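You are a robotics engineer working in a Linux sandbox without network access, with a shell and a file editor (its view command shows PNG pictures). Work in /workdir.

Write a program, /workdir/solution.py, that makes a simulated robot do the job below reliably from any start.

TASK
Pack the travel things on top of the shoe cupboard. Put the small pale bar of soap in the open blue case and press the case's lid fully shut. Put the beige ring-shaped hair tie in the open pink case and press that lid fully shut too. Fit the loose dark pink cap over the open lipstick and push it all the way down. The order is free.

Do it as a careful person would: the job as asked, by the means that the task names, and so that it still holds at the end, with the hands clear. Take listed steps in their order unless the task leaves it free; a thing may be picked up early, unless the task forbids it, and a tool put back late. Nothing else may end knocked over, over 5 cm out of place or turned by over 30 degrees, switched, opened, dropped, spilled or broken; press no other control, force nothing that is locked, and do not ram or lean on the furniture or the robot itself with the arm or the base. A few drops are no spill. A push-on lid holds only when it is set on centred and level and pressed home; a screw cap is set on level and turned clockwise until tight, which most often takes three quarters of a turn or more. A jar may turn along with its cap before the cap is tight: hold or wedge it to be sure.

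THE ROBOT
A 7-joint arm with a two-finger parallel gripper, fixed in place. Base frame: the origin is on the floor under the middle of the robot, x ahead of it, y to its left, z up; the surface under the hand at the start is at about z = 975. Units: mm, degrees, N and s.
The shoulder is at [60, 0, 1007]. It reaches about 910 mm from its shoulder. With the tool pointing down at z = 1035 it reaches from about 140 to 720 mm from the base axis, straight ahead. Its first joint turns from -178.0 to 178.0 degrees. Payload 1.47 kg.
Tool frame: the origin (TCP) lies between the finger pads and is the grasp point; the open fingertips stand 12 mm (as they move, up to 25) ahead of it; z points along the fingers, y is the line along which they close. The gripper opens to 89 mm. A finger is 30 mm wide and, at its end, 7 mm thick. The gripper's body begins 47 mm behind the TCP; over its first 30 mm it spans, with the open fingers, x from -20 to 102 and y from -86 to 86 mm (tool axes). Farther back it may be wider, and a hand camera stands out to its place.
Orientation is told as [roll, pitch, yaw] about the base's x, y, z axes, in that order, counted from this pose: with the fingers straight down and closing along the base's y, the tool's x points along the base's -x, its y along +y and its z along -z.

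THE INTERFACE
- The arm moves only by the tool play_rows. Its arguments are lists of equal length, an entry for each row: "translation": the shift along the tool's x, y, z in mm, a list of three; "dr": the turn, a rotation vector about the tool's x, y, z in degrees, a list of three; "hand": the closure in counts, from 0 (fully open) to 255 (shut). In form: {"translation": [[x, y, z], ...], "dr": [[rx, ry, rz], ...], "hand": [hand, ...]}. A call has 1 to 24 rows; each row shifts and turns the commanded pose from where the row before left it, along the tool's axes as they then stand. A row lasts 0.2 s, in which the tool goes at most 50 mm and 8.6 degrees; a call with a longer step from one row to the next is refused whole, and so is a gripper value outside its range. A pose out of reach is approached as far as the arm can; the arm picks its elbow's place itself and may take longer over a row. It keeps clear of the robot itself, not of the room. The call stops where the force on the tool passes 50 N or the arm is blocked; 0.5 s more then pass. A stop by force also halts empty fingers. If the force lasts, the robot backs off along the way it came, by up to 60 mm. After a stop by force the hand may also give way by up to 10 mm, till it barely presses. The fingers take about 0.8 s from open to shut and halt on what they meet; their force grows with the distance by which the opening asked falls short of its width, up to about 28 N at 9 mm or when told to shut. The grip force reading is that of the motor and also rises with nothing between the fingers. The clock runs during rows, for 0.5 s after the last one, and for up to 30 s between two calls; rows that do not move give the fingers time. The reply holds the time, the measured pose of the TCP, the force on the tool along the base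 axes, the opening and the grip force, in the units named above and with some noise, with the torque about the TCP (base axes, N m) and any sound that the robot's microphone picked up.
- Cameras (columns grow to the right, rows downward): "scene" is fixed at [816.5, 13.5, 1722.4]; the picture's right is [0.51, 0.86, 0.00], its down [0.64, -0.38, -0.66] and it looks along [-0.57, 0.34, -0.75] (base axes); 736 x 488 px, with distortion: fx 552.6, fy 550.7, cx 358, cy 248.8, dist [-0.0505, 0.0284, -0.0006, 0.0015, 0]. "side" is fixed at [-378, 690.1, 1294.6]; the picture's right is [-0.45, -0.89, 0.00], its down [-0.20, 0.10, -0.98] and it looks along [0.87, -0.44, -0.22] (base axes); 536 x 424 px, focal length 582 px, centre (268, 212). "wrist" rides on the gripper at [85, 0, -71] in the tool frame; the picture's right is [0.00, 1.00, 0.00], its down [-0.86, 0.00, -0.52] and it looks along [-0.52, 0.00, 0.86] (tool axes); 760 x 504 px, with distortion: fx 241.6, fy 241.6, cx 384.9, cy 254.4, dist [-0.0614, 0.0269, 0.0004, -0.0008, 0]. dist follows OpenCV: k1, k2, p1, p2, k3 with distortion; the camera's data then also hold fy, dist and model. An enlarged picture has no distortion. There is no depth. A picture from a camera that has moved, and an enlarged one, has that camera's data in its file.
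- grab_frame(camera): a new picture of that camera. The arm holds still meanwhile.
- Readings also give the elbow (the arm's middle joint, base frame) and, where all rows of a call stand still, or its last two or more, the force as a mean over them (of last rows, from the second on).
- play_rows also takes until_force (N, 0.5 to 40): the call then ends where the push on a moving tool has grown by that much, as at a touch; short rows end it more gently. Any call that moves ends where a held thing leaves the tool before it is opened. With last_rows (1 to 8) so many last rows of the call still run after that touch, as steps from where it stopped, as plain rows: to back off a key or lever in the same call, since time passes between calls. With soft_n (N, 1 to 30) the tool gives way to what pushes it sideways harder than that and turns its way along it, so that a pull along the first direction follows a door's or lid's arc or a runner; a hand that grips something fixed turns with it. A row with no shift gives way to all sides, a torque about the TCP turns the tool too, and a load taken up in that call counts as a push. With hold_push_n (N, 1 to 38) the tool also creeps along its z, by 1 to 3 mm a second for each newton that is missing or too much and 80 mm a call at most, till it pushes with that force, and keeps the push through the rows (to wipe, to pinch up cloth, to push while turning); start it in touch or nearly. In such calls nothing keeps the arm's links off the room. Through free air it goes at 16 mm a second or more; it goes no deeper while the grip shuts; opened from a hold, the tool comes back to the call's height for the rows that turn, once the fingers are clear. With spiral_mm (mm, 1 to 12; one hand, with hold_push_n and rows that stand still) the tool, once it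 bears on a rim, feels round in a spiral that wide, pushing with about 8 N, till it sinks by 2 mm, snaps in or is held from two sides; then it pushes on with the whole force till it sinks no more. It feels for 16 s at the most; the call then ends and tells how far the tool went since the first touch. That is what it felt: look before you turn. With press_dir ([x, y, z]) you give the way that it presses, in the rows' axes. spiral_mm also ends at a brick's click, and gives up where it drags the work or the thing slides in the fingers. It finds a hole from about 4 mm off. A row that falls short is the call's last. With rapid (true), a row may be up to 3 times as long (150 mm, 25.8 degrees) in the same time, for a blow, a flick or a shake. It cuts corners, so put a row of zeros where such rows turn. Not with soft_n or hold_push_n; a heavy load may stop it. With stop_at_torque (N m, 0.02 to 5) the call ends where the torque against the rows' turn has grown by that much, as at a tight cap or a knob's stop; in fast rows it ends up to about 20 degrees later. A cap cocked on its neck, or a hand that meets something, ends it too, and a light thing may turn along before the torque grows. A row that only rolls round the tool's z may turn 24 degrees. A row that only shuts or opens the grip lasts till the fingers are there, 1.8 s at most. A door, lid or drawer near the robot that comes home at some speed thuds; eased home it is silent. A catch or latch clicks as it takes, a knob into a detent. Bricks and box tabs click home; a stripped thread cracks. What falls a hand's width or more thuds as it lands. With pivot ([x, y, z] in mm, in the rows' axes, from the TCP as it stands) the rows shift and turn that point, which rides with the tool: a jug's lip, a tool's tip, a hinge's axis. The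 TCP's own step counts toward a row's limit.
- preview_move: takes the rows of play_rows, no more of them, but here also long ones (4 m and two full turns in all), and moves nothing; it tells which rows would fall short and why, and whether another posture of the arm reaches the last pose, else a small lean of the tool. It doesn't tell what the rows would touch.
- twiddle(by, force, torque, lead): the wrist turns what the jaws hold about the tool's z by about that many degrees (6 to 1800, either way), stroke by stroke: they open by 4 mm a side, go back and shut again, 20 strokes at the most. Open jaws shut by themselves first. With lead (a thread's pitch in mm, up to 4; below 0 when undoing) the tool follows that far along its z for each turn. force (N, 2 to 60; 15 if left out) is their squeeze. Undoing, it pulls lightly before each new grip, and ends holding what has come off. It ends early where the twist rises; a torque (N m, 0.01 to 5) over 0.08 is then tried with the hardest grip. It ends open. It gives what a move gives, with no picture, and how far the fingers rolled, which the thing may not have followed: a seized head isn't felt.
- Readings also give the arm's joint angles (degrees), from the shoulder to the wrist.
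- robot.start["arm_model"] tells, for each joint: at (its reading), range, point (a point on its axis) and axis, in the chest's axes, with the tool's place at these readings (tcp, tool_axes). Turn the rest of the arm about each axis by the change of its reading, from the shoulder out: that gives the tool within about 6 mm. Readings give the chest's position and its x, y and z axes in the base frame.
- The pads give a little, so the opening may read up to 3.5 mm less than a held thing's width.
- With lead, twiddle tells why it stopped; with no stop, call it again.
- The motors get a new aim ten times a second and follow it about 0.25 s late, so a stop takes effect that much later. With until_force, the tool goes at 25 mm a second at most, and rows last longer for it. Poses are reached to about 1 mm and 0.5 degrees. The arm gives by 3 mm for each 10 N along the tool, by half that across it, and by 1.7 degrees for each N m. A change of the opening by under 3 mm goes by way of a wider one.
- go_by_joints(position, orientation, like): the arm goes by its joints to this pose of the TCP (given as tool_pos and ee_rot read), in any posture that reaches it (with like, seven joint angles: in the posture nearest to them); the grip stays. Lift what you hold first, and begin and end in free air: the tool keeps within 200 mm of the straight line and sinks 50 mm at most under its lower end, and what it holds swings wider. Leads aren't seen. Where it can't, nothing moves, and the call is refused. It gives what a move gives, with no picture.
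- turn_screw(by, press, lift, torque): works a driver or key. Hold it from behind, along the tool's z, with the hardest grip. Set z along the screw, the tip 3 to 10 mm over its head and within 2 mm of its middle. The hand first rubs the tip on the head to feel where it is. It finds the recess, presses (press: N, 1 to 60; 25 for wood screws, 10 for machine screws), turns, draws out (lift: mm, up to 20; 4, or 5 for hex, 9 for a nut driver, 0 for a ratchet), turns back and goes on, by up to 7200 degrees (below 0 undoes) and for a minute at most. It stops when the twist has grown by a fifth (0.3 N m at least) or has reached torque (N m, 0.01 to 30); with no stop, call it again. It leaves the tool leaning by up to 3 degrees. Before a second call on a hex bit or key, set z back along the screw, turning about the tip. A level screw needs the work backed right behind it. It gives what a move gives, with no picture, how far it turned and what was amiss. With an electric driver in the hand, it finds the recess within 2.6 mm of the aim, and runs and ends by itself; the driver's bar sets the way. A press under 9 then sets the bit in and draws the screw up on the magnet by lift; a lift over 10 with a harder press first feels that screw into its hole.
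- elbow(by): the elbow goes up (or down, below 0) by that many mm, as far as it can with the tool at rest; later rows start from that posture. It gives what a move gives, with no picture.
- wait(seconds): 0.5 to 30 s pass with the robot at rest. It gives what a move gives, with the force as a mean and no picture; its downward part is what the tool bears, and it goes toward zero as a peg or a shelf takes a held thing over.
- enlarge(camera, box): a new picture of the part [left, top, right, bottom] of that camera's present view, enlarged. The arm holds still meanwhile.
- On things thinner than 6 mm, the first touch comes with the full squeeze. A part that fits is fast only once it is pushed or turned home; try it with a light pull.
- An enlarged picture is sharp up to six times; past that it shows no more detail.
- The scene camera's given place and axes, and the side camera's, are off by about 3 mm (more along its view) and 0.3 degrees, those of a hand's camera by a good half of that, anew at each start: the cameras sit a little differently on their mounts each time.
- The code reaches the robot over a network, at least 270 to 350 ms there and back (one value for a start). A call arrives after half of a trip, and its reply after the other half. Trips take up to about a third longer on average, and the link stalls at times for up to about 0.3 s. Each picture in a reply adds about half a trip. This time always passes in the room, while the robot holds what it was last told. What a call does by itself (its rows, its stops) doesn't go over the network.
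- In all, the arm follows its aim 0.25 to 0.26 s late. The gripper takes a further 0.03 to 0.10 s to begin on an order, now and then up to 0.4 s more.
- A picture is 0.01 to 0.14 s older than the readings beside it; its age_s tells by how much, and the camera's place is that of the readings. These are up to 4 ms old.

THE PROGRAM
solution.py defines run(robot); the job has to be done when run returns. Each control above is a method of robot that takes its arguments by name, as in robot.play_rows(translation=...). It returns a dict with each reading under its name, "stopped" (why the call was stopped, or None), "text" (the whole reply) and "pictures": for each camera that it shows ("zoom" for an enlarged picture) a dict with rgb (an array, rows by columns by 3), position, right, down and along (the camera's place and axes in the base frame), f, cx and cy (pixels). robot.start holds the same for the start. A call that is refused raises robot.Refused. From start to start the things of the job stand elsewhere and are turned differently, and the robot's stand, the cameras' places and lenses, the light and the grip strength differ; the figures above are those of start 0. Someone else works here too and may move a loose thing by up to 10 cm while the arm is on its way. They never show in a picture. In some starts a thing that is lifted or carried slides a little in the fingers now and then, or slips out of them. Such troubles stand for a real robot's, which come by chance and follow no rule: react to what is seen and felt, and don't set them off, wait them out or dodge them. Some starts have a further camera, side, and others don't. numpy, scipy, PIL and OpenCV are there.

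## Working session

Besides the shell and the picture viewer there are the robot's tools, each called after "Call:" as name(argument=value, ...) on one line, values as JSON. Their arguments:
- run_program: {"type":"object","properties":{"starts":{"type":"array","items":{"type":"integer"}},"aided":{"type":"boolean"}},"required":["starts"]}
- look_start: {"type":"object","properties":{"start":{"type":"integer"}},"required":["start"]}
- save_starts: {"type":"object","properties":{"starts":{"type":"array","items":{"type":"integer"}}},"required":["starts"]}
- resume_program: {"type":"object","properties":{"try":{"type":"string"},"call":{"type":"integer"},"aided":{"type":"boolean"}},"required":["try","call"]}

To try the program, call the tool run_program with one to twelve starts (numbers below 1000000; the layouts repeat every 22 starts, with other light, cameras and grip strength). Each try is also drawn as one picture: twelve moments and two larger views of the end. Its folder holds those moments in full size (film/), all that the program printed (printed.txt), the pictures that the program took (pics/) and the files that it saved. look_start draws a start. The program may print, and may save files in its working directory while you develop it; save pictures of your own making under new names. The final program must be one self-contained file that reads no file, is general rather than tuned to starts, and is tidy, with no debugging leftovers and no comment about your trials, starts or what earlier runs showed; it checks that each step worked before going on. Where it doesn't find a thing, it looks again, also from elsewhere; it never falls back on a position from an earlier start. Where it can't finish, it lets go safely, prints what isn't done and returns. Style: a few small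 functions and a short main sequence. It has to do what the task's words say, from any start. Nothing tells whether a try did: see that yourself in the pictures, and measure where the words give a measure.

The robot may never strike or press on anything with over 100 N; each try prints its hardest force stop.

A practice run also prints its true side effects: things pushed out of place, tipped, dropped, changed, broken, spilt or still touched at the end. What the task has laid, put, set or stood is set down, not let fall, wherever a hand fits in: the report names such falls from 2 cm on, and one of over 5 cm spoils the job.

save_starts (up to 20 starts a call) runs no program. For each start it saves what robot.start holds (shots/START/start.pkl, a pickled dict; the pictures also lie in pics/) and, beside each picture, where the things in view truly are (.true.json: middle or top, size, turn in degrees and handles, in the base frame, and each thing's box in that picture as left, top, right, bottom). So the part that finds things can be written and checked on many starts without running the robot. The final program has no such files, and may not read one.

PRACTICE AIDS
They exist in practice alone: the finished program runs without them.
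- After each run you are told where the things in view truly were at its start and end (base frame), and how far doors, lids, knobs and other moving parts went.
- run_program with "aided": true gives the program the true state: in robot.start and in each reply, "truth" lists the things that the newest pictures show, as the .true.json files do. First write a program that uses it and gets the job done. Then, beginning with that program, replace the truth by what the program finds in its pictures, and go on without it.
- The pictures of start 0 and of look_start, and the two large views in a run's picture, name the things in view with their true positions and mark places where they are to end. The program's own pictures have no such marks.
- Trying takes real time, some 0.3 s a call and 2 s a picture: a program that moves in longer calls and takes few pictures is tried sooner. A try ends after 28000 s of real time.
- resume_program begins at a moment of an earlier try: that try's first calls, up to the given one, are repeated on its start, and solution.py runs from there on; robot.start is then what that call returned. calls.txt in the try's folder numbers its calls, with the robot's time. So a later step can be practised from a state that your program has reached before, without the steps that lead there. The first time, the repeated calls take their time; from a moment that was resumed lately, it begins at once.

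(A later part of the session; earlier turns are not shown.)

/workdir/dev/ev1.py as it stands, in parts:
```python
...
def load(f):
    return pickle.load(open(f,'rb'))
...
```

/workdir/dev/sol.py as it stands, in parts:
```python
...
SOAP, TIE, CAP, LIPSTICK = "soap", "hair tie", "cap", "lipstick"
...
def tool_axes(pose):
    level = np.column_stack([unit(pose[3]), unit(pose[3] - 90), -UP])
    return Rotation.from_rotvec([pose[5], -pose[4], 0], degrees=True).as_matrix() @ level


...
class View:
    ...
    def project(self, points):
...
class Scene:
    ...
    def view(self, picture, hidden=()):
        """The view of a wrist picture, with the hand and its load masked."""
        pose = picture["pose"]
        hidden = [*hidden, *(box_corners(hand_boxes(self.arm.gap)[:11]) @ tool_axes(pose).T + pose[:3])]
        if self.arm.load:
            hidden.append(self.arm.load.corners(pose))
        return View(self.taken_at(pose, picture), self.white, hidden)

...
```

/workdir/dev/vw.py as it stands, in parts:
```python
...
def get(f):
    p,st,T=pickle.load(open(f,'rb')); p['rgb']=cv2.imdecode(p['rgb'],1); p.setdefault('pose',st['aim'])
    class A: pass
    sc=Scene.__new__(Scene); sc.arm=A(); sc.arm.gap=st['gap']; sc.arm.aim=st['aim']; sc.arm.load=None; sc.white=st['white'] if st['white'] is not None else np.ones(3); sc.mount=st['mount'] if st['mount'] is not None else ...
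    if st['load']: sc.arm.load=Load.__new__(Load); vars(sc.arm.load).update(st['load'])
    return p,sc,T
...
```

```bash
cd /workdir/dev; cat p6_job.py; cat mk.sh mkt.sh dbg.py ed.py lg.sh sum.sh
```

```text
# ---------------------------------------------------------------- choosing how the hand comes in
AMPLE = 13.0                             # room beyond this is worth nothing
PITCHES = range(-25, 26, 5)
HEADINGS = np.arange(0, 360, 10.0)
HOSTS = {SOAP: BLUE, TIE: PINK, CAP: LIPSTICK}
FLOOR = 3.0                              # height of a case's floor
SEAT, RIM, CLEAR = 30.0, 45.5, 73.0      # heights of the cap's mouth: home, on the sleeve's rim, over the tip
# How high on a standing thing the pads bear, and how high their lowest corner is then.
HOLDS = {SOAP: (10, 5), TIE: (3, 0.5), CAP: (30, 17), LIPSTICK: (20, 5)}
OPENINGS = {SOAP: 69, TIE: 61, CAP: 37, LIPSTICK: 37}
PAD = np.mgrid[-14:15, 0:1, -30:1].reshape(3, -1).T      # points on a pad's face, from the fingertip


def choose(scene, options, room, rise):
    """The best of some (penalty, pose, ...), by the room each leaves; the hand must be able to rise straight."""
    turning = lambda pose: abs(pose[3] - azimuth(pose)) / 200 + 2.5 * (abs(pose[3] - scene.arm.aim[3]) > 8)
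    options = [(penalty + turning(pose), pose, *rest) for penalty, pose, *rest in options
               if abs(pose[3] - azimuth(pose)) <= 165 and stretch(shifted(pose, rise * UP)) <= 640]
    best, worth = None, -np.inf
    for penalty, *option in sorted(options, key=lambda option: option[0]):
        if AMPLE - penalty <= worth:
            break
        space = room(*option)
        if space >= scene.least_room and min(space, AMPLE) - penalty > worth:
            best, worth = option, min(space, AMPLE) - penalty
    return best


def grip_pose(name, place, heading, pitch, width):
    contact, lowest = on_axis(name, place, HOLDS[name][0]), TOP + (1.5 if place[4] else HOLDS[name][1])
    pad = (PAD + fingertip(width - 3) * UP) @ tool_axes(hand_pose(contact, heading, pitch)).T
    height = lowest - pad[:, 2].min()
    bearing = pad[np.abs(height + pad[:, 2] - contact[2]) < 1.5].mean(0)
    return hand_pose([*(contact - bearing)[:2], height], heading, pitch)


def plan_stand(scene, load):
    """Where the hand stands a fallen thing up, or else lays it by the front edge with its foot to the wall."""
    top, points = scene.top, scene.obstacles(load.name)
    side = np.sign(unit(load.pose[3]) @ unit(load.place[3]))
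    spots = grid(top.facing, (top.front + 60, top.front + 61), (-240, 240), 30)[:, 0]
    if abs(load.pitch) > 25:
        spots, pitch, headings = [load.place[:3], *spots], load.pitch - 90 * side, HEADINGS[::2]
    else:
        pitch, headings = load.pitch, top.facing + 90 - 90 * side + np.arange(-40, 41, 20)
    options = [(np.linalg.norm(spot - load.place[:3]) / 40, load.pose_for(spot, heading, pitch))
               for spot in spots for heading in headings]
    return choose(scene, options, lambda pose: scene.clearance(scene.column(pose), 45, points, load), 30)


def plan_lay(scene, load):
    """Where the hand sets its load down in its case, or the cap on the lipstick: (pose,)."""
    host, in_case = HOSTS[load.name], load.name != CAP
    place, points = scene.place(host), scene.obstacles(load.name, host)
    foot = place[:3] + (FLOOR if in_case else SEAT) * UP
    options = [(0.4 * abs(pitch - load.pitch) + in_case * abs(wrap(turn)) / 120, load.pose_for(foot, place[3] + turn, pitch))
               for turn in HEADINGS for pitch in PITCHES if abs(pitch - load.pitch) <= 15 * in_case]

    def room(pose):
        way = scene.column(pose)
        return min(scene.clearance(way, load.width + 4, points, load),
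                   nearest(way, load.width + 4, scene.edges(host), load) + 4 if in_case else scene.sight(way, host, points))

    return choose(scene, options, room, 44)


def plan_grip(scene, name):
    """Where the hand takes a thing so that it can also set it down: (pose, pitch, width between the pads)."""
    place, points, layable = scene.place(name), scene.obstacles(name), {}
    if place[4]:
        ways = [(place[3] + turn, 21, pitch, 15 * (abs(pitch) <= 25) + abs(pitch) / 50)
                for turn, pitches in ((0, (55, 60)), (180, (-30, -35))) for pitch in (*pitches, *PITCHES)]
    elif name == SOAP:
        ways = [(place[3] + turn, width, pitch, abs(pitch) / 4 + 4 * (width == 32))
                for turn, width in ((90, 53), (270, 53), (0, 32), (180, 32)) for pitch in PITCHES]
    else:
        width, dislike = (45, 0.5) if name == TIE else (21, 0.25)
        ways = [(heading, width, pitch, dislike * abs(pitch)) for heading in HEADINGS for pitch in PITCHES]
    options = [(penalty, grip_pose(name, place, heading, pitch, width), pitch, width)
               for heading, width, pitch, penalty in ways]

    def room(pose, pitch, width):
        way, kind = scene.column(pose), (pitch, width, place[4] * pose[3])
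        space = min(scene.clearance(way, OPENINGS[name], points), scene.sight(way, name, points))
        if space >= scene.least_room and kind not in layable:
            layable[kind] = (plan_stand if place[4] else plan_lay)(scene, Load(name, place, pose, pitch, width))
        return space if layable.get(kind) else -1

    return choose(scene, options, room, 15 if name in (SOAP, TIE) else 30)


def lid_arc(case, heading):
    """The way of the shut fingers from behind the open lid, over its arc, to just above the shut lid."""
    front = unit(case[3])
    hinge = case[:3] + HINGE[0] * front + HINGE[2] * UP
    edges = [hinge + 58 * (np.cos(angle) * front + np.sin(angle) * UP) for angle in np.radians(np.linspace(118, 14, 9))]
    return [within_reach(hand_pose(edge - 15 * front + fingertip(0) * UP, heading)) for edge in edges]


def plan_lid(scene, name):
    """Where the fingers come down behind a lid: (pose, the arc from there)."""
    case, points = scene.place(name), scene.obstacles(name)
    arcs = [(turn, lid_arc(case, case[3] + turn)) for turn in range(0, 360, 15)]
    options = [(3 * abs(np.sin(np.radians(turn))), arc[0], arc) for turn, arc in arcs]
    room = lambda start, arc: scene.clearance([*scene.column(start), *arc, shifted(arc[-1], -14 * UP)], 0, points)
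    return choose(scene, options, room, -30)


def descend(scene, pose):
    """Come down to a pose through what should be free air."""
    way = [step for step in scene.column(pose)[::-1] if pose[2] + 2 < step[2] < scene.arm.aim[2]]
    scene.arm.go(*way, pose, until_force=4)


def approach(scene, name, plan, above=None):
    """Hover over a planned pose, and come to that far above it, till fresh looks at the thing bear the plan out."""
    tilt, confirmed = scene.place(name)[4], False
    for _ in range(7):
        if scene.place(name)[4] != tilt:
            raise Setback(f"the {name} does not stand as it did")
        chosen = plan()
        if not chosen:
            raise NoRoom(f"there is no room for the hand at the {name}")
        scene.travel(chosen[0])
        if not confirmed:
            confirmed = scene.look(name)
            continue
        descend(scene, within_reach(shifted(chosen[0], (above or 0) * UP)))
        confirmed = not above or scene.still_there(name)
        if confirmed:
            return chosen
    raise Setback(f"the {name} does not stay where it was seen")


def lower(arm, pose, beyond):
    """Go on down to a pose, and feel on beyond it. Return how far above the pose the hand stopped."""
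    if not arm.move(shifted(pose, 8 * UP), until_force=3):
        arm.move(shifted(pose, -beyond * UP), step=2, until_force=2)
    return arm.reading["tool_pos"][2] - pose[2]


# ---------------------------------------------------------------- the steps

def pick(scene, name):
    arm = scene.arm
    arm.opening = OPENINGS[name]
    pose, pitch, width = approach(scene, name, lambda: plan_grip(scene, name), 42)
    if lower(arm, pose, 9 * (name == TIE)) > 4:
        raise Setback(f"the fingers met something above the {name}")
    if name == TIE:
        arm.go(shifted(arm.aim, 2 * UP))
    arm.fingers(width - 14)
    if abs(arm.gap + 2 - width) > 5:
        arm.let_go()
        raise Setback(f"the fingers missed the {name}")
    pose, place = arm.measured(), scene.place(name).copy()
    closing = tool_axes(pose)[:, 1]
    place[:2] += closing[:2] * ((pose[:3] - place[:3]) @ closing)
    arm.load = Load(name, place, pose, pitch, width)


def release(scene):
    """Open the fingers, note where the load now is, and lift the hand clear."""
    arm, load = scene.arm, scene.arm.load
    pose = arm.measured()
    foot, head = carried(np.array([on_axis(load.name, load.place, height) for height in (0, 1)]), load.pose, pose)
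    scene.places[load.name] = np.array([*load.corners(pose).mean(0)[:2], TOP, load.place[3] + pose[3] - load.pose[3],
                                        90 * (head[2] - foot[2] < 0.5)])
    arm.let_go()
    arm.go(*scene.column(arm.aim), step=20)


def set_down(scene, pose):
    scene.travel(pose)
    descend(scene, within_reach(shifted(pose, 20 * UP)))
    lower(scene.arm, pose, 10)
    release(scene)


def put_in(scene, case):
    load = scene.arm.load
    pose, = approach(scene, case, lambda: plan_lay(scene, load), 42)
    if lower(scene.arm, pose, 10) > 15:
        raise Setback(f"the {load.name} did not reach the floor of the {case}")
    release(scene)


def lies_in(scene, name, case):
    if name not in scene.places:
        return False
    offset = (scene.places[name] - scene.place(case))[:3]
    return abs(offset @ unit(scene.place(case)[3])) < 22 and abs(offset @ unit(scene.place(case)[3] + 90)) < 38


def check_inside(scene, name, case):
    """Look into the case from its front."""
    place = scene.place(case)
    heading = azimuth(place) + np.clip(wrap(place[3] - azimuth(place)), -160, 160)
    scene.travel(scene.off_the_wall(raised(hand_pose(place[:3] - 30 * unit(heading), heading), scene.hover())))
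    scene.look(name)
    if not lies_in(scene, name, case):
        raise Setback(f"the {name} is not in the {case}")
    scene.stowed.add(name)


def press(arm, depth, force):
    """Press down with the shut fingers till the force is reached, and ease off. Return their height over the top."""
    arm.move(shifted(arm.aim, -depth * UP), step=1.5, until_force=force)
    height = arm.reading["tool_pos"][2] - fingertip(0) - TOP
    arm.move(shifted(arm.aim, 5 * UP), step=5)
    return height


def shut_lid(scene, case):
    arm = scene.arm
    arm.opening = 0
    _, arc = approach(scene, case, lambda: plan_lid(scene, case))
    arm.heard = ""
    arm.go(*arc[1:], step=5, until_force=12)
    for depth, force in (24, 10), (12, 22):
        if 38.5 < press(arm, depth, force) < 40.5 and force > 20 or "click" in arm.heard:
            break
    else:
        raise Setback(f"the lid of the {case} did not click shut")
    scene.places[case][4] = 0
    scene.stowed.add(case)
    arm.go(*scene.column(arm.aim))


def pack(scene, name, case):
    if name not in scene.stowed:
        if not lies_in(scene, name, case):
            pick(scene, name)
            put_in(scene, case)
        check_inside(scene, name, case)
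    shut_lid(scene, case)


def find_mouth(scene):
    """Look aslant at one end of the fallen cap: down across a hollow end it gets lighter again."""
    place, top = scene.place(CAP), scene.top
    if (SHOULDER + (top.front + 150) * top.out - place[:3]) @ unit(place[3]) < 0:
        place[3] += 180
    offset = 170 * unit(place[3])
    eye = hand_pose(place[:3] + offset, top.facing, 15 - offset @ top.out / 10)
    scene.travel(shifted(eye, -tool_axes(eye) @ CAMERA))
    view = scene.view(scene.close_up(place[:3] + 10 * UP, 45))
    place[:], score = fit(CAP, np.tile(place, (30, 1)), [4, 4, 0, 8, 0], [view], 0.3)
    if score < 0.7 * ENOUGH[CAP]:
        raise Setback("the fallen cap is not where it was seen")
    across = on_axis(CAP, place, 0) + np.outer(np.arange(10, -7, -1), UP)
    lightness = sample(view.logs[..., 1], view.project(across[None]))[0]
    if (lightness - np.minimum.accumulate(lightness)).max() < 0.15:
        place[3] += 180


def stand_up(scene, name):
    """Stand a fallen thing on its foot, after laying it in a better spot if need be."""
    for _ in range(2):
        if scene.place(name)[4]:
            if name == CAP:
                find_mouth(scene)
            pick(scene, name)
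            set_down(scene, *plan_stand(scene, scene.arm.load) or [scene.arm.load.pose])
    if scene.place(name)[4]:
        raise NoRoom(f"there is no room to stand the {name} up")


def cap_offset(scene):
    """From the held cap's mouth to the lipstick's axis, both measured in one enlarged picture."""
    arm, lipstick = scene.arm, scene.place(LIPSTICK)
    picture = scene.close_up(lipstick[:3] + CLEAR * UP, 74)
    scene.look_at_load(picture)
    views = [scene.view(picture)]
    lipstick, score = fit(LIPSTICK, lipstick, [4, 4, 0, 0, 0], views)
    if score < 2 * ENOUGH[LIPSTICK]:
        raise Setback("the lipstick is no longer under the cap")
    sleeve, score = fit("sleeve", np.tile(lipstick, (100, 1)), [1.2, 1.2, 0, 0, 0], views, 0.2)
    scene.places[LIPSTICK] = sleeve if score > 0.15 else lipstick
    return (scene.places[LIPSTICK][:3] - carried(on_axis(CAP, arm.load.place, 0), arm.load.pose, arm.aim)) * [1, 1, 0]


def put_cap_on(scene):
    arm = scene.arm
    home, = approach(scene, LIPSTICK, lambda: plan_lay(scene, arm.load), CLEAR - SEAT)
    for _ in range(4):
        offset = cap_offset(scene)
        arm.go(shifted(arm.aim, offset), step=5, until_force=4)
        if np.linalg.norm(offset) < 1:
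            break
    arm.heard = ""
    arm.move(raised(arm.aim, home[2] + 4), step=2.5, until_force=2)
    if arm.aim[2] > home[2] + RIM - SEAT + 7:
        raise Setback("the cap met the tip of the lipstick")
    arm.move(rest=4, hold_push_n=15, spiral_mm=3, press_dir=(-UP @ tool_axes(arm.aim)).tolist())
    if "snap" not in arm.heard and arm.aim[2] > home[2] + 8:
        raise Setback("the cap does not go over the sleeve")
    release(scene)
    scene.stowed |= {CAP, LIPSTICK}


def press_cap(scene):
    arm, points = scene.arm, scene.obstacles(CAP, LIPSTICK)
    tip = scene.place(LIPSTICK)[:3] + (RIM + 48) * UP
    poses = [within_reach(hand_pose(tip + fingertip(0) * UP, heading)) for heading in HEADINGS]
    options = [(0, shifted(pose, tip - pose[:3] - fingertip(0) * tool_axes(pose)[:, 2])) for pose in poses]
    chosen = choose(scene, options, lambda pose: scene.clearance(scene.column(shifted(pose, -25 * UP)), 0, points), -20)
    if not chosen:
        raise NoRoom("there is no room for the hand over the cap")
    arm.opening = 0
    scene.travel(*chosen)
    descend(scene, *chosen)
    if abs(press(arm, 30, 16) - SEAT - 41) > 1.5 and "snap" not in arm.heard:
        raise Setback("the cap is not all the way down")


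def cap_lipstick(scene):
    if CAP not in scene.stowed:
        stand_up(scene, LIPSTICK)
        stand_up(scene, CAP)
        pick(scene, CAP)
        put_cap_on(scene)
    if "snap" not in scene.arm.heard:
        press_cap(scene)


# ---------------------------------------------------------------- the job

def clear_hands(scene):
    """Put back whatever is still held, and rise."""
    if scene.arm.load:
        set_down(scene, scene.arm.load.pose)
    scene.arm.go(*scene.way_out())


def persist(scene, step, *details):
    """Try a step a few times, with empty hands and a new look round after each setback. True if it worked."""
    for _ in range(5):
        try:
            if scene.arm.load or scene.stale:
                clear_hands(scene)
                scene.survey()
            step(scene, *details)
            return True
        except Setback as setback:
            print(setback)
            if isinstance(setback, NoRoom):
                break
            scene.stale = True
    return False


def run(robot):
    todo = {"the soap in the shut blue case": (pack, SOAP, BLUE),
            "the hair tie in the shut pink case": (pack, TIE, PINK),
            "the cap on the lipstick": (cap_lipstick,)}
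    try:
        scene = Scene(Arm(robot))
        for scene.least_room in (8, 4, 1.5):
            for goal, step in list(todo.items()):
                if persist(scene, *step):
                    del todo[goal]
        persist(scene, clear_hands)
    except (Setback, robot.Refused) as trouble:
        print(trouble)
    for goal in todo:
        print("not done:", goal)
#!/bin/sh
cd /workdir; cat dev/p1_geom.py dev/p2_see.py dev/p3_top.py dev/p4_arm.py dev/p5_scene.py dev/p6_job.py > dev/sol.py
if [ "$1" = clean ]; then cp dev/sol.py solution.py; else cat dev/sol.py dev/dbg.py > solution.py; fi
python -c "import ast;ast.parse(open('/workdir/solution.py').read())"; wc -l dev/sol.py
#!/bin/sh
cd /workdir; sh dev/mk.sh; cat dev/sol.py dev/$1 dev/dbg.py > solution.py

# ======== practice harness
import pickle, time, traceback
_LOG = []; _S = {'T': {}, 'n': 0, 't': 0.0, 'pic': 0}
_NM = {'guest soap': SOAP, 'hair tie': TIE, 'lipstick cap': CAP, 'lipstick': LIPSTICK}
def _log(*a): _LOG.append('%3d %6.1f ' % (_S['n'], _S['t']) + ' '.join(str(np.round(x, 1).tolist()) if isinstance(x, np.ndarray) else '%.2f' % x if isinstance(x, float) else str(x) for x in a))
def _truth(r):
    _S['fresh'] = set()
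    for t in r.get('truth') or []:
        if 'top' in t: continue
        n = _NM.get(t['name'])
        if t['name'] == 'travel soap case':
            sc = _S.get('scene'); P = sc.places if sc else {}
            n = min(CASES, key=lambda c: np.hypot(*(P[c][:2] - t['centre'][:2]))) if all(c in P for c in CASES) else None
        if n:
            new = np.array([*t['centre'], t['yaw'] - 90 * (n in CASES), t['tilt']], float); old = _S['T'].get(n)
            sc = _S.get('scene'); held = sc and sc.arm.load and sc.arm.load.name == n
            if old is not None and not held and (np.linalg.norm((new - old)[:3]) > 2.5 or abs(new[4] - old[4]) > 3): _log('  TRUTH', n, old, '->', new)
            _S['T'][n] = new; _S['fresh'].add(n)
_STD = ('time','tool_pos','ee_rot','ft_force','wrist_torque','finger_gap','finger_force','joint angles','elbow','chest position','chest axes',"joints allow a turn about the tool's z of",'mean force')
class _Proxy:
    def __init__(s, robot): s.r = robot; s.start = robot.start; s.Refused = robot.Refused; _truth(robot.start)
    def resumed(s):
        if 'scene' not in (s.start.get('pictures') or {}):
            s.start = {**s.r.wait(seconds=0.5), 'pictures': {c: s.r.grab_frame(camera=c)['pictures'][c] for c in ('wrist', 'scene')}}
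        return s
    def __getattr__(s, name):
        def call(**kw):
            r = getattr(s.r, name)(**kw); _S['n'] += 1; _S['t'] = r.get('time', _S['t'])
            if r.get('pictures'):
                _truth(r); p = dict(list(r['pictures'].values())[0]); p['rgb'] = cv2.imencode('.png', p['rgb'])[1]; sc = _S.get('scene'); p['pose'] = sc and sc.arm.aim
                st = sc and dict(places={k: v.copy() for k, v in sc.places.items()}, white=getattr(sc, 'white', None), mount=getattr(sc, 'mount', None), gap=sc.arm.gap, aim=sc.arm.aim, load=sc.arm.load and dict(vars(sc.arm.load)))
                pickle.dump((p, st, dict(_S['T'])), open('v%03d.pk' % _S['n'], 'wb'))
            elif name != 'preview_move':
                ex = [l[:260] for l in r['text'].split('\n') if l.split(':')[0] not in _STD and not l.startswith('mean')]
                _log('    .', len(kw.get('hand', [])), {k: v for k, v in kw.items() if k not in ('translation', 'dr', 'hand')} or '', r.get('tool_pos'), 'F', r.get('ft_force'), 'g', r.get('finger_gap'), r.get('finger_force'), 'j', r['joint angles'][3], r['joint angles'][6], *(['!!'] + ex if ex else []))
            return r
        return call
def _wrap(owner, name, after=None, before=None):
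    g = globals(); f = g[name] if owner is None else getattr(owner, name)
    def w(*a, **k):
        if before: before(*a, **k)
        try: r = f(*a, **k)
        except Setback as e:
            if not getattr(e, 'seen', 0) and name not in ('plan_lay',): e.seen = 1; _log('SETBACK', name, e)
            raise
        if after: after(r, *a, **k)
        return r
    g.__setitem__(name, w) if owner is None else setattr(owner, name, w)
def _err(n, p):
    if n not in _S['T']: return ''
    t = _S['T'][n]; a = wrap(p[3] - t[3]) if n in CASES else wrap(2 * (p[3] - t[3])) / 2 if n == SOAP else 0
    return 'err %.1f %.0f%s' % (np.hypot(*(p - t)[:2]), a, '' if n in _S['fresh'] else ' (old)')
def _fitlog(r, name, seeds, spread, views, *a):
    sc = _S.get('scene'); ld = sc and sc.arm.load
    if ld and ld.name == name:
        t = _S['T'].get(name); ex = ''
        if name in _S['fresh']: ex = ('true centre', (t[:3] - sc.arm.aim[:3]) @ tool_axes(sc.arm.aim), 'est', (ld.corners(ld.pose).mean(0) + (r[0] - ld.place)[:3] - ld.pose[:3]) @ tool_axes(ld.pose), 'tilt', t[4])
        _log('  inhand', name, r[1].item(), 'shift', (r[0] - ld.place)[:3] @ tool_axes(ld.pose), *ex)
    else: _log('  fit', name, len(views), r[1].item(), r[0], _err(LIPSTICK if name == 'sleeve' else name, r[0]))
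_wrap(None, 'fit', _fitlog)
_wrap(Scene, '__init__', lambda r, s, arm: (_log('top', s.top.facing, s.top.front, s.top.ends, 'mount', s.mount - CAMERA, 'white', s.white * 10, 'clutter', len(s.clutter)), pickle.dump((s.places, s.clutter, {k: v for k, v in vars(s.top).items()}), open('scene.pk', 'wb'))), lambda s, arm: _S.__setitem__('scene', s))
_wrap(Scene, 'still_there', lambda r, *a: r or _log('NOT THERE'))
_wrap(Scene, 'survey', before=lambda s: _log('SURVEY'))
_wrap(None, 'approach', lambda r, scene, name, plan, *a: _log('plan', name, r[0], 'rel', float(r[0][3] - azimuth(r[0])), *[x for x in r[1:] if not isinstance(x, list)]))
_wrap(None, 'lower', lambda r, *a: _log('  lowered', float(r)))
for _n in [n for n in ('pick', 'put_in', 'check_inside', 'shut_lid', 'cap_lipstick', 'press_cap', 'find_mouth', 'set_down', 'put_cap_on') if n in globals()]:
    _wrap(None, _n, before=lambda scene, *a, _n=_n: _log('==', _n, *a))
_wrap(None, 'cap_offset', lambda r, scene: _log('  offset', r @ tool_axes(scene.arm.aim)))
_wrap(None, 'press', lambda r, *a: _log('  pressed to', float(r)))
_run = run
def run(robot):
    t0 = time.time()
    try: _run(_Proxy(robot).resumed())
    except Exception: _log('CRASH', traceback.format_exc()); print(traceback.format_exc()[-600:])
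    _log('END real %.0f' % (time.time() - t0)); open('log.txt', 'w').write('\n'.join(_LOG) + '\n')
def sub(f,a,b):
    s=open(f).read(); assert s.count(a)==1,(f,a,s.count(a)); open(f,'w').write(s.replace(a,b))
def between(f,a,b,new):
    s=open(f).read(); i=s.index(a); j=s.index(b,i) if b else len(s); open(f,'w').write(s[:i]+new+s[j:])
#!/bin/sh
# short log: no plain moves
grep -v -E '^ *[0-9]+ +[0-9.]+     \. [^!]*$' "$@" | cut -c1-230
#!/bin/sh
for d in "$@"; do echo "## $d: $(grep -E 'END' $d/log.txt)"; grep -E 'SETBACK|SURVEY|NOT THERE|CRASH|out of reach|thud|find_mouth|press_cap|set_down|Error' $d/log.txt | cut -c1-170 | head -${N:-14}; done
```

```bash
cd /workdir; ls runs | tail -20; cat dev/vw.py; sh dev/lg.sh runs/014_start6/log.txt | tail -90 | head -70
```

```text
007_start6
007_start7
007_start8
007_start9
008_start1
008_start2
009_start1
009_start3
009_start4
009_start5
010_start4
011_start4
012_start4
013_start4
014_start2
014_start4
014_start6
014_start7
014_start8
014_start9
import sys,pickle; sys.path.insert(0,'/workdir/dev')
from sol import *
def get(f):
    p,st,T=pickle.load(open(f,'rb')); p['rgb']=cv2.imdecode(p['rgb'],1); p.setdefault('pose',st['aim'])
    class A: pass
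    sc=Scene.__new__(Scene); sc.arm=A(); sc.arm.gap=st['gap']; sc.arm.aim=st['aim']; sc.arm.load=None; sc.white=st['white'] if st['white'] is not None else np.ones(3); sc.mount=st['mount'] if st['mount'] is not None else CAMERA; sc.places=st['places']; sc.stowed=set()
    if st['load']: sc.arm.load=Load.__new__(Load); vars(sc.arm.load).update(st['load'])
    return p,sc,T
def outline(im,v,c,col=(0,255,0)): cv2.polylines(im,[(cv2.convexHull(v.project(c).astype(np.float32))*16).astype(np.int32)],True,col,1,cv2.LINE_AA,4)
def tile(ims,n,W,out='/workdir/dev/t1.png'):
    ims=[cv2.resize(i,(W,int(W*504/760)),interpolation=cv2.INTER_AREA) for i in ims]
    while len(ims)%n: ims.append(ims[0]*0)
    cv2.imwrite(out,np.vstack([np.hstack(ims[i:i+n]) for i in range(0,len(ims),n)]))
if __name__=='__main__':
    ims=[]
    for f in sys.argv[3:]:
        p,sc,T=get(f); im=p['rgb'][:,:,::-1].copy(); v=sc.view(p); ld=sc.arm.load
        for n,pl in sc.places.items():
            if ld and ld.name==n: outline(im,v,ld.corners(p['pose']),(255,255,0))
            elif np.linalg.norm(pl[:2]-v.eye[:2])<300:
                for _,c,_ in placed(n,pl): outline(im,v,c[0])
        cv2.putText(im,f[-16:-3],(4,24),0,0.8,(0,255,255),2); ims.append(im)
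    tile(ims,int(sys.argv[1]),int(sys.argv[2]))
105  202.1   inhand cap 0.29 shift [2.1, -0.2, -0.4] true centre [2.4, -0.3, 21.2] est [1.8, -1.9, 12.1] tilt 1.00
105  202.1   fit lipstick 1 0.56 [529.3, 315.0, 975.0, 93.7, 0.0] err 1.2 0
105  202.1   fit sleeve 1 0.48 [529.3, 314.5, 975.0, 93.7, 0.0] err 0.8 0
105  202.1   offset [-1.9, -0.7, 0.4]
109  205.6   inhand cap 0.38 shift [-11.4, 1.4, 2.0] true centre [3.1, 0.2, 21.4] est [-9.6, -0.5, 14.1] tilt 1.00
109  205.6   fit lipstick 1 0.56 [529.4, 314.8, 975.0, 93.7, 0.0] err 1.0 0
109  205.6   fit sleeve 1 0.49 [529.1, 314.8, 975.0, 93.7, 0.0] err 1.1 0
109  205.6   offset [11.1, -1.5, -2.0]
113  209.5   inhand cap 0.39 shift [-10.6, 0.8, 1.8] true centre [3.0, -0.4, 21.3] est [-20.2, 0.3, 15.9] tilt 1.00
113  209.5   fit lipstick 1 0.36 [528.8, 315.1, 975.0, 93.7, 0.0] err 1.6 0
113  209.5   fit sleeve 1 0.47 [529.2, 314.4, 975.0, 93.7, 0.0] err 0.9 0
113  209.5   offset [11.0, -0.7, -2.0]
116  226.2     . 4 {'hold_push_n': 15, 'spiral_mm': 3, 'press_dir': [0.18051914525056, -0.0017166551878989278, 0.983569972748748]} [549.3, 299.2, 1017.5] F [-0.2, 0.1, 0.3] g 20.90 26.70 j 76.90 56.80 !! the tool went since the fi
118  230.0 == press_cap
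122  239.4   pressed to 65.20
122  239.4 SETBACK press_cap the cap is not all the way down
123  241.8 SURVEY
127  247.0   TRUTH lipstick [530.0, 314.0, 1008.0, -70.0, 0.0] -> [529.0, 317.0, 1008.0, -69.0, 0.0]
127  247.0   TRUTH cap [538.0, 308.0, 1069.0, -21.0, 1.0] -> [549.0, 300.0, 996.0, -22.0, 0.0]
133  253.9 == cap_lipstick
133  253.9 == press_cap
137  265.5   pressed to 65.80
137  265.5 SETBACK press_cap the cap is not all the way down
138  267.7 SURVEY
148  279.4 == cap_lipstick
148  279.4 == press_cap
152  291.1   pressed to 65.10
152  291.1 SETBACK press_cap the cap is not all the way down
153  293.4 SURVEY
163  306.7 == cap_lipstick
163  306.7 == press_cap
167  318.4   pressed to 65.10
167  318.4 SETBACK press_cap the cap is not all the way down
168  320.6 SURVEY
178  332.3 == cap_lipstick
178  332.3 == press_cap
182  344.2   pressed to 65.00
182  344.2 SETBACK press_cap the cap is not all the way down
183  346.4 SURVEY
193  358.1 == cap_lipstick
193  358.1 == press_cap
197  369.8   pressed to 66.00
197  369.8 SETBACK press_cap the cap is not all the way down
198  372.0 SURVEY
208  383.8 == cap_lipstick
208  383.8 == press_cap
212  395.4   pressed to 65.20
212  395.4 SETBACK press_cap the cap is not all the way down
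213  397.6 SURVEY
223  410.8 == cap_lipstick
223  410.8 == press_cap
227  422.6   pressed to 65.20
227  422.6 SETBACK press_cap the cap is not all the way down
228  424.8 SURVEY
238  438.2 == cap_lipstick
238  438.2 == press_cap
242  449.8   pressed to 65.30
242  449.8 SETBACK press_cap the cap is not all the way down
243  452.0 SURVEY
253  465.3 == cap_lipstick
253  465.3 == press_cap
257  477.0   pressed to 66.30
257  477.0 SETBACK press_cap the cap is not all the way down
258  479.4 SURVEY
268  492.7 == cap_lipstick
268  492.7 == press_cap
272  504.4   pressed to 65.50
272  504.4 SETBACK press_cap the cap is not all the way down
273  506.6 SURVEY
283  520.2 == cap_lipstick
```

```bash
cd /workdir; sh dev/lg.sh runs/014_start6/log.txt | grep -n -A40 '== cap_lipstick' | head -44; ls runs/014_start6/*.pk | tr '\n' ' ' | sed 's/runs\/014_start6\///g' | cut -c1-600; cd runs/014_start6; python ../../dev/vw.py 2 760 v101.pk v105.pk v109.pk v113.pk
```

```text
56: 80  160.6 == cap_lipstick
57- 80  160.6 == pick cap
58- 83  166.6   fit cap 1 0.74 [471.8, 414.5, 975.0, 133.5, 0.0] err 1.0 0
59- 83  166.6   fit cap 1 0.53 [480.1, 418.9, 975.0, 387.8, 90.0] err 10.4 0
60- 87  172.9   fit cap 1 0.72 [471.8, 414.7, 975.0, -33.7, 0.0] err 1.1 0
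61- 87  172.9 plan cap [469.7, 413.3, 1019.1, 210.0, 8.7, 5.0] rel 164.75 -10 21
62- 89  177.2   lowered -1.55
63- 90  179.4 == put_cap_on
64- 94  191.6   inhand cap 0.21 shift [0.6, -2.3, -0.1] true centre [2.4, -0.1, 21.6] est [1.2, -2.4, 12.2] tilt 0.00
65- 94  191.6   fit lipstick 1 0.62 [529.1, 314.7, 975.0, 93.7, 0.0] err 1.1 0
66- 94  191.6   fit lipstick 1 0.52 [520.3, 319.8, 975.0, 332.5, 90.0] err 11.3 0
67- 98  196.8   fit lipstick 1 0.55 [529.2, 314.9, 975.0, 102.7, 0.0] err 1.2 0
68- 98  196.8 plan lipstick [528.5, 312.2, 1047.6, -36.3, -8.1, 5.9] rel -69.96
69-101  198.6   inhand cap 0.25 shift [-1.5, 0.7, 0.3] true centre [2.9, -0.1, 20.8] est [-0.3, -1.7, 12.4] tilt 1.00
70-101  198.6   fit lipstick 1 0.58 [529.7, 314.6, 975.0, 93.7, 0.0] err 0.7 0
71-101  198.6   fit sleeve 1 0.48 [529.4, 314.6, 975.0, 93.7, 0.0] err 0.8 0
72-101  198.6   offset [2.3, -2.0, -0.4]
73-105  202.1   inhand cap 0.29 shift [2.1, -0.2, -0.4] true centre [2.4, -0.3, 21.2] est [1.8, -1.9, 12.1] tilt 1.00
74-105  202.1   fit lipstick 1 0.56 [529.3, 315.0, 975.0, 93.7, 0.0] err 1.2 0
75-105  202.1   fit sleeve 1 0.48 [529.3, 314.5, 975.0, 93.7, 0.0] err 0.8 0
76-105  202.1   offset [-1.9, -0.7, 0.4]
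77-109  205.6   inhand cap 0.38 shift [-11.4, 1.4, 2.0] true centre [3.1, 0.2, 21.4] est [-9.6, -0.5, 14.1] tilt 1.00
78-109  205.6   fit lipstick 1 0.56 [529.4, 314.8, 975.0, 93.7, 0.0] err 1.0 0
79-109  205.6   fit sleeve 1 0.49 [529.1, 314.8, 975.0, 93.7, 0.0] err 1.1 0
80-109  205.6   offset [11.1, -1.5, -2.0]
81-113  209.5   inhand cap 0.39 shift [-10.6, 0.8, 1.8] true centre [3.0, -0.4, 21.3] est [-20.2, 0.3, 15.9] tilt 1.00
82-113  209.5   fit lipstick 1 0.36 [528.8, 315.1, 975.0, 93.7, 0.0] err 1.6 0
83-113  209.5   fit sleeve 1 0.47 [529.2, 314.4, 975.0, 93.7, 0.0] err 0.9 0
84-113  209.5   offset [11.0, -0.7, -2.0]
85-116  226.2     . 4 {'hold_push_n': 15, 'spiral_mm': 3, 'press_dir': [0.18051914525056, -0.0017166551878989278, 0.983569972748748]} [549.3, 299.2, 1017.5] F [-0.2, 0.1, 0.3] g 20.90 26.70 j 76.90 56.80 !! the tool went since the fi
86-118  230.0 == press_cap
87-122  239.4   pressed to 65.20
88-122  239.4 SETBACK press_cap the cap is not all the way down
89-123  241.8 SURVEY
90-127  247.0   TRUTH lipstick [530.0, 314.0, 1008.0, -70.0, 0.0] -> [529.0, 317.0, 1008.0, -69.0, 0.0]
91-127  247.0   TRUTH cap [538.0, 308.0, 1069.0, -21.0, 1.0] -> [549.0, 300.0, 996.0, -22.0, 0.0]
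92:133  253.9 == cap_lipstick
93-133  253.9 == press_cap
94-137  265.5   pressed to 65.80
95-137  265.5 SETBACK press_cap the cap is not all the way down
96-138  267.7 SURVEY
97:148  279.4 == cap_lipstick
98-148  279.4 == press_cap
99-152  291.1   pressed to 65.10
scene.pk v003.pk v006.pk v009.pk v012.pk v016.pk v022.pk v025.pk v029.pk v036.pk v039.pk v049.pk v053.pk v060.pk v064.pk v071.pk v074.pk v083.pk v087.pk v094.pk v098.pk v100.pk v101.pk v104.pk v105.pk v108.pk v109.pk v112.pk v113.pk v127.pk v130.pk v133.pk v142.pk v145.pk v148.pk v157.pk v160.pk v163.pk v172.pk v175.pk v178.pk v187.pk v190.pk v193.pk v202.pk v205.pk v208.pk v217.pk v220.pk v223.pk v232.pk v235.pk v238.pk v247.pk v250.pk v253.pk v262.pk v265.pk v268.pk v277.pk v280.pk v283.pk v292.pk v295.pk v298.pk v307.pk v310.pk v313.pk v322.pk v325.pk v328.pk v337.pk v340.pk v343.pk 
```

View /workdir/dev/t1.png

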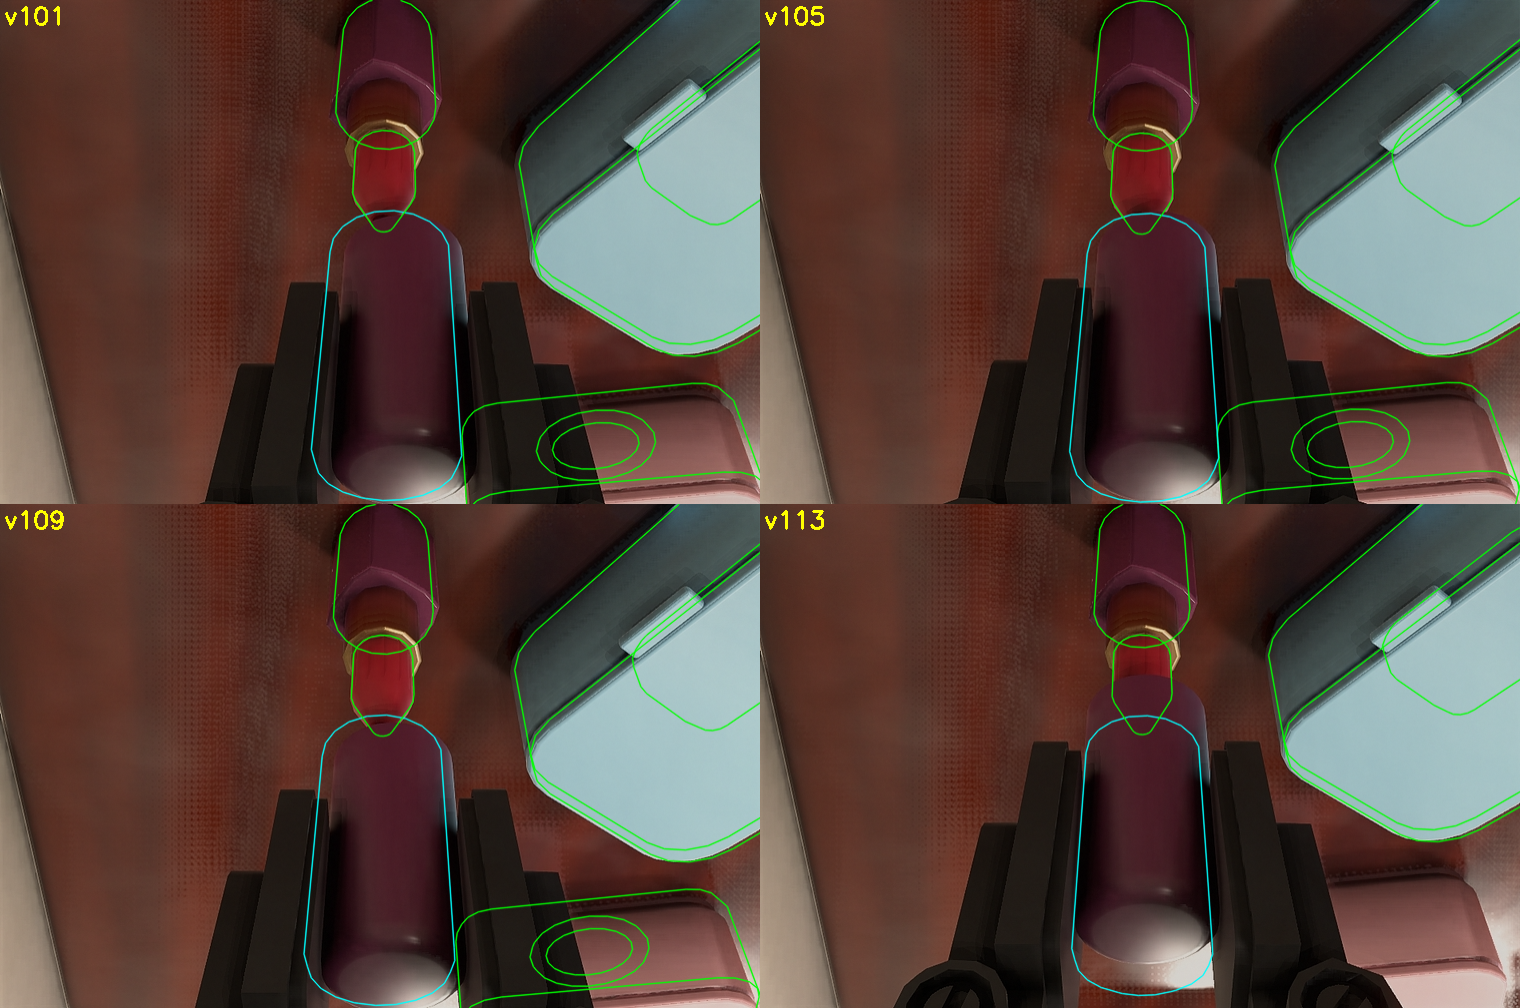

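```bash
cd /workdir; grep -E 'inhand' runs/0{08,09,1}*/log.txt | sed 's/runs\///; s/\/log.txt//' | cut -c1-170
```

```text
008_start1: 20   41.0   inhand soap 0.58 shift [0.6, -0.4, 0.0] true centre [1.1, -0.0, -8.4] tilt 0.00
008_start1: 79  162.1   inhand hair tie 0.49 shift [0.1, 1.8, 0.0] true centre [1.0, 0.4, -3.0] tilt 5.00
008_start1:112  229.2   inhand cap 0.60 shift [-0.5, -0.4, -0.0] true centre [2.9, 0.3, -20.7] tilt 0.00
008_start1:135  258.4   inhand cap 0.59 shift [-0.6, 0.7, -0.0] true centre [2.0, 0.3, -20.9] tilt 0.00
008_start1:141  264.3   inhand cap 0.64 shift [0.2, -0.6, 0.0] true centre [3.1, -0.1, -21.6] tilt 0.00
008_start1:165  295.4   inhand cap 0.57 shift [-2.0, 0.2, -0.2] true centre [2.9, 0.2, -23.3] tilt 0.00
008_start1:171  303.2   inhand cap 0.63 shift [0.7, 0.1, 0.1] true centre [5.1, 0.3, -22.5] tilt 0.00
008_start1:177  309.9   inhand cap 0.63 shift [-0.3, -0.3, -0.0] true centre [4.1, 0.2, -22.7] tilt 0.00
008_start2: 58  112.5   inhand cap 0.64 shift [-2.9, -0.3, 0.0] true centre [-1.0, 0.1, -21.0] tilt 0.00
008_start2: 64  120.3   inhand cap 0.63 shift [0.3, 0.7, 0.0] true centre [2.1, 0.8, -20.9] tilt 0.00
009_start1: 22   38.3   inhand cap 0.42 shift [0.1, 0.6, 0.0] true centre [-0.8, 0.3, 20.1] est [-0.3, 0.6, 13.8] tilt 0.00
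009_start1: 26   44.5   inhand cap 0.62 shift [-0.5, -0.6, -0.0] true centre [-0.1, 0.0, 20.2] est [-0.8, 0.0, 13.8] tilt 0.00
009_start1: 29   47.4   inhand cap 0.50 shift [-0.1, 0.0, -0.0] true centre [-0.0, 0.5, 19.4] est [-0.9, 0.0, 13.8] tilt 0.00
009_start3: 22   42.7   inhand cap 0.35 shift [-0.5, 1.1, -0.0] true centre [-0.5, -0.4, 22.5] est [-0.7, 1.1, 16.0] tilt 0.00
009_start3: 26   49.0   inhand cap 0.54 shift [-0.1, -1.1, -0.0] true centre [-0.8, -0.3, 22.2] est [-0.8, 0.0, 16.0] tilt 0.00
009_start3: 29   52.3   inhand cap 0.53 shift [-0.1, -0.2, -0.0] true centre [-0.6, 0.4, 22.0] est [-0.9, -0.2, 16.0] tilt 0.00
009_start3: 32   55.6   inhand cap 0.53 shift [0.2, 0.2, 0.0] true centre [-0.3, 0.4, 22.1] est [-0.7, 0.0, 16.0] tilt 0.00
009_start5: 24   47.7   inhand cap 0.31 shift [-1.8, -0.7, 0.3] true centre [1.4, 0.1, 22.3] est [-0.9, -0.8, 16.6] tilt 6.00
009_start5: 28   53.7   inhand cap 0.55 shift [0.0, 0.8, -0.0] true centre [2.0, 0.3, 22.5] est [-0.9, 0.0, 16.6] tilt 0.00
009_start5: 31   56.8   inhand cap 0.54 shift [0.6, 0.1, -0.1] true centre [2.1, 0.3, 22.5] est [-0.3, 0.1, 16.5] tilt 0.00
013_start4: 65  201.0   inhand cap 0.52 shift [-0.1, -0.2, 0.0] true centre [2.5, 0.1, 19.6] est [0.7, -0.3, 9.9] tilt 0.00
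014_start2: 66  134.9   inhand soap 0.37 shift [6.4, -1.5, 0.0] true centre [0.0, 0.0, 24.6] est [6.0, -1.5, 19.3] tilt 2.00
014_start2:123  250.0   inhand hair tie 0.31 shift [-0.1, 2.6, -0.0] true centre [-0.0, -0.2, 20.6] est [-1.0, 2.6, 21.5] tilt 5.00
014_start2:156  314.1   inhand cap 0.46 shift [-1.0, 0.2, -0.0] true centre [-0.2, 0.1, 21.4] est [-1.7, 0.3, 12.3] tilt 0.00
014_start2:163  321.1   inhand cap 0.43 shift [0.6, -0.0, 0.0] true centre [-0.2, -0.1, 21.9] est [-1.1, 0.3, 12.3] tilt 0.00
014_start2:167  324.9   inhand cap 0.44 shift [-0.2, -0.1, -0.0] true centre [-0.7, -0.1, 22.0] est [-1.2, 0.2, 12.3] tilt 0.00
014_start2:171  328.7   inhand cap 0.46 shift [-0.0, -0.0, -0.0] true centre [-0.7, 0.4, 21.9] est [-1.3, 0.2, 12.3] tilt 0.00
014_start4: 22   47.4   inhand soap 0.47 shift [1.3, -0.5, 0.0] true centre [1.9, -0.1, 18.9] est [2.8, -0.5, 18.5] tilt 0.00
014_start4: 58  128.2   inhand hair tie 0.34 shift [0.5, -2.4, -0.1] true centre [7.4, -0.1, 22.0] est [6.6, -2.4, 22.8] tilt 1.00
014_start4: 91  193.7   inhand cap 0.38 shift [0.8, -0.8, 0.0] true centre [0.9, 0.2, 20.5] est [0.7, -0.8, 11.7] tilt 0.00
014_start4:104  213.7   inhand cap 0.43 shift [-0.1, 0.3, 0.0] true centre [-0.0, 0.4, 20.7] est [0.6, -0.5, 11.7] tilt 0.00
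014_start4:117  233.3   inhand cap 0.41 shift [-5.6, 0.3, 0.0] true centre [0.3, -0.8, 17.7] est [-5.0, -0.2, 11.7] tilt 0.00
014_start4:130  253.2   inhand cap 0.50 shift [-0.1, 0.2, 0.0] true centre [-0.2, -0.6, 17.8] est [-5.2, -0.1, 11.7] tilt 0.00
014_start4:143  273.1   inhand cap 0.37 shift [-5.0, 0.3, 0.0] true centre [0.0, 0.6, 15.1] est [-10.2, 0.2, 11.7] tilt 1.00
014_start6: 22   42.7   inhand soap 0.55 shift [1.4, -0.7, 0.0] true centre [0.4, 0.2, 17.2] est [1.0, -0.7, 17.1] tilt 5.00
014_start6: 25   46.1   inhand soap 0.57 shift [0.1, 0.5, -0.0] true centre [1.3, -0.4, 17.7] est [1.1, -0.2, 17.1] tilt 5.00
014_start6: 60  121.2   inhand hair tie 0.37 shift [0.0, -1.9, -0.0] true centre [1.2, -0.4, 21.0] est [0.7, -1.9, 21.3] tilt 5.00
014_start6: 94  191.6   inhand cap 0.21 shift [0.6, -2.3, -0.1] true centre [2.4, -0.1, 21.6] est [1.2, -2.4, 12.2] tilt 0.00
014_start6:101  198.6   inhand cap 0.25 shift [-1.5, 0.7, 0.3] true centre [2.9, -0.1, 20.8] est [-0.3, -1.7, 12.4] tilt 1.00
014_start6:105  202.1   inhand cap 0.29 shift [2.1, -0.2, -0.4] true centre [2.4, -0.3, 21.2] est [1.8, -1.9, 12.1] tilt 1.00
014_start6:109  205.6   inhand cap 0.38 shift [-11.4, 1.4, 2.0] true centre [3.1, 0.2, 21.4] est [-9.6, -0.5, 14.1] tilt 1.00
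014_start6:113  209.5   inhand cap 0.39 shift [-10.6, 0.8, 1.8] true centre [3.0, -0.4, 21.3] est [-20.2, 0.3, 15.9] tilt 1.00
014_start7: 22   43.9   inhand soap 0.56 shift [1.2, 0.1, -0.0] true centre [2.3, -0.6, 20.0] est [2.2, 0.1, 19.6] tilt 0.00
014_start7: 57  118.4   inhand hair tie 0.36 shift [0.3, -1.8, -0.0] true centre [0.5, -0.2, 21.1] est [0.2, -1.8, 21.4] tilt 5.00
014_start7: 91  190.9   inhand cap 0.47 shift [-1.2, 0.5, 0.2] true centre [2.1, 0.3, 23.3] est [-0.3, 0.4, 14.3] tilt 1.00
014_start7: 98  198.2   inhand cap 0.46 shift [-0.2, -0.8, 0.0] true centre [2.4, 0.4, 23.6] est [-0.5, -0.3, 14.3] tilt 1.00
014_start8: 44   88.8   inhand soap 0.27 shift [1.9, 0.6, 0.0] true centre [0.7, -0.5, 18.0] est [2.3, 0.6, 18.3] tilt 0.00
014_start8: 80  171.8   inhand hair tie 0.29 shift [-0.6, -1.9, 0.0] true centre [1.7, 0.3, 21.4] est [0.5, -1.9, 21.2] tilt 5.00
014_start8:113  232.5   inhand cap 0.45 shift [0.1, -0.2, 0.0] true centre [0.6, 0.5, 21.2] est [-0.4, -0.2, 11.6] tilt 1.00
014_start8:120  239.5   inhand cap 0.46 shift [0.1, 0.4, 0.0] true centre [-0.3, 0.5, 20.8] est [-0.3, 0.2, 11.6] tilt 0.00
014_start9: 23   46.5   inhand soap 0.37 shift [1.3, 1.2, -0.1] true centre [1.7, -0.4, 20.8] est [1.6, 1.2, 20.2] tilt 0.00
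014_start9:166  323.6   inhand cap 0.48 shift [-0.3, -0.2, -0.0] true centre [-0.2, 0.6, 20.6] est [-0.5, -0.3, 11.5] tilt 0.00
014_start9:179  343.4   inhand cap 0.53 shift [0.3, -0.1, 0.0] true centre [-0.1, -0.6, 20.9] est [-0.1, -0.4, 11.5] tilt 0.00
014_start9:186  351.3   inhand cap 0.46 shift [-0.5, 0.5, -0.0] true centre [0.4, 0.5, 20.5] est [-0.7, 0.2, 11.5] tilt 0.00
014_start9:190  355.1   inhand cap 0.45 shift [-0.0, -0.2, 0.0] true centre [0.6, 0.3, 20.6] est [-0.7, -0.0, 11.5] tilt 0.00
```

```bash
cd /workdir; cat > dev/ev8.py <<'E'
import sys,glob; sys.path.insert(0,'/workdir/dev')
from vw import *
fs=[]
for f in sorted(glob.glob('/workdir/runs/0[01][0-9]_start*/v*.pk')):
    if f.split('/')[-2]<'009': continue
    p,st,T=pickle.load(open(f,'rb'))
    if st and st.get('load') and st['load']['name']==CAP and p['f']>400: fs.append(f)
print(len(fs)); print(' '.join(f[14:] for f in fs))
ims=[]
for f in fs:
    p,sc,T=get(f); im=p['rgb'][:,:,::-1]
    im=(255*(im/255.)**0.6).astype(np.uint8)
    v=sc.view(p); c=v.project(p['pose'][:3]+tool_axes(p['pose'])@[0,0,21])
    x=int(c[0]); im=im[:,max(0,x-110):x+110].copy(); im=cv2.resize(im,(220,504)); cv2.putText(im,f.split('/')[-2][1:3]+'_'+f.split('/')[-2][9:]+f[-7:-3],(4,20),0,0.6,(0,255,255),1); ims.append(im)
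n=9
while len(ims)%n: ims.append(ims[0]*0)
cv2.imwrite('/workdir/dev/t1.png',np.vstack([np.hstack(ims[i:i+n]) for i in range(0,len(ims),n)]))
E
python dev/ev8.py
```

```text
24
009_start1/v026.pk 009_start1/v029.pk 009_start1/v033.pk 009_start1/v036.pk 009_start3/v026.pk 009_start3/v029.pk 009_start3/v032.pk 009_start3/v036.pk 009_start3/v039.pk 009_start5/v028.pk 009_start5/v031.pk 009_start5/v035.pk 009_start5/v038.pk 014_start2/v163.pk 014_start2/v167.pk 014_start2/v171.pk 014_start6/v101.pk 014_start6/v105.pk 014_start6/v109.pk 014_start6/v113.pk 014_start7/v098.pk 014_start8/v120.pk 014_start9/v186.pk 014_start9/v190.pk
```

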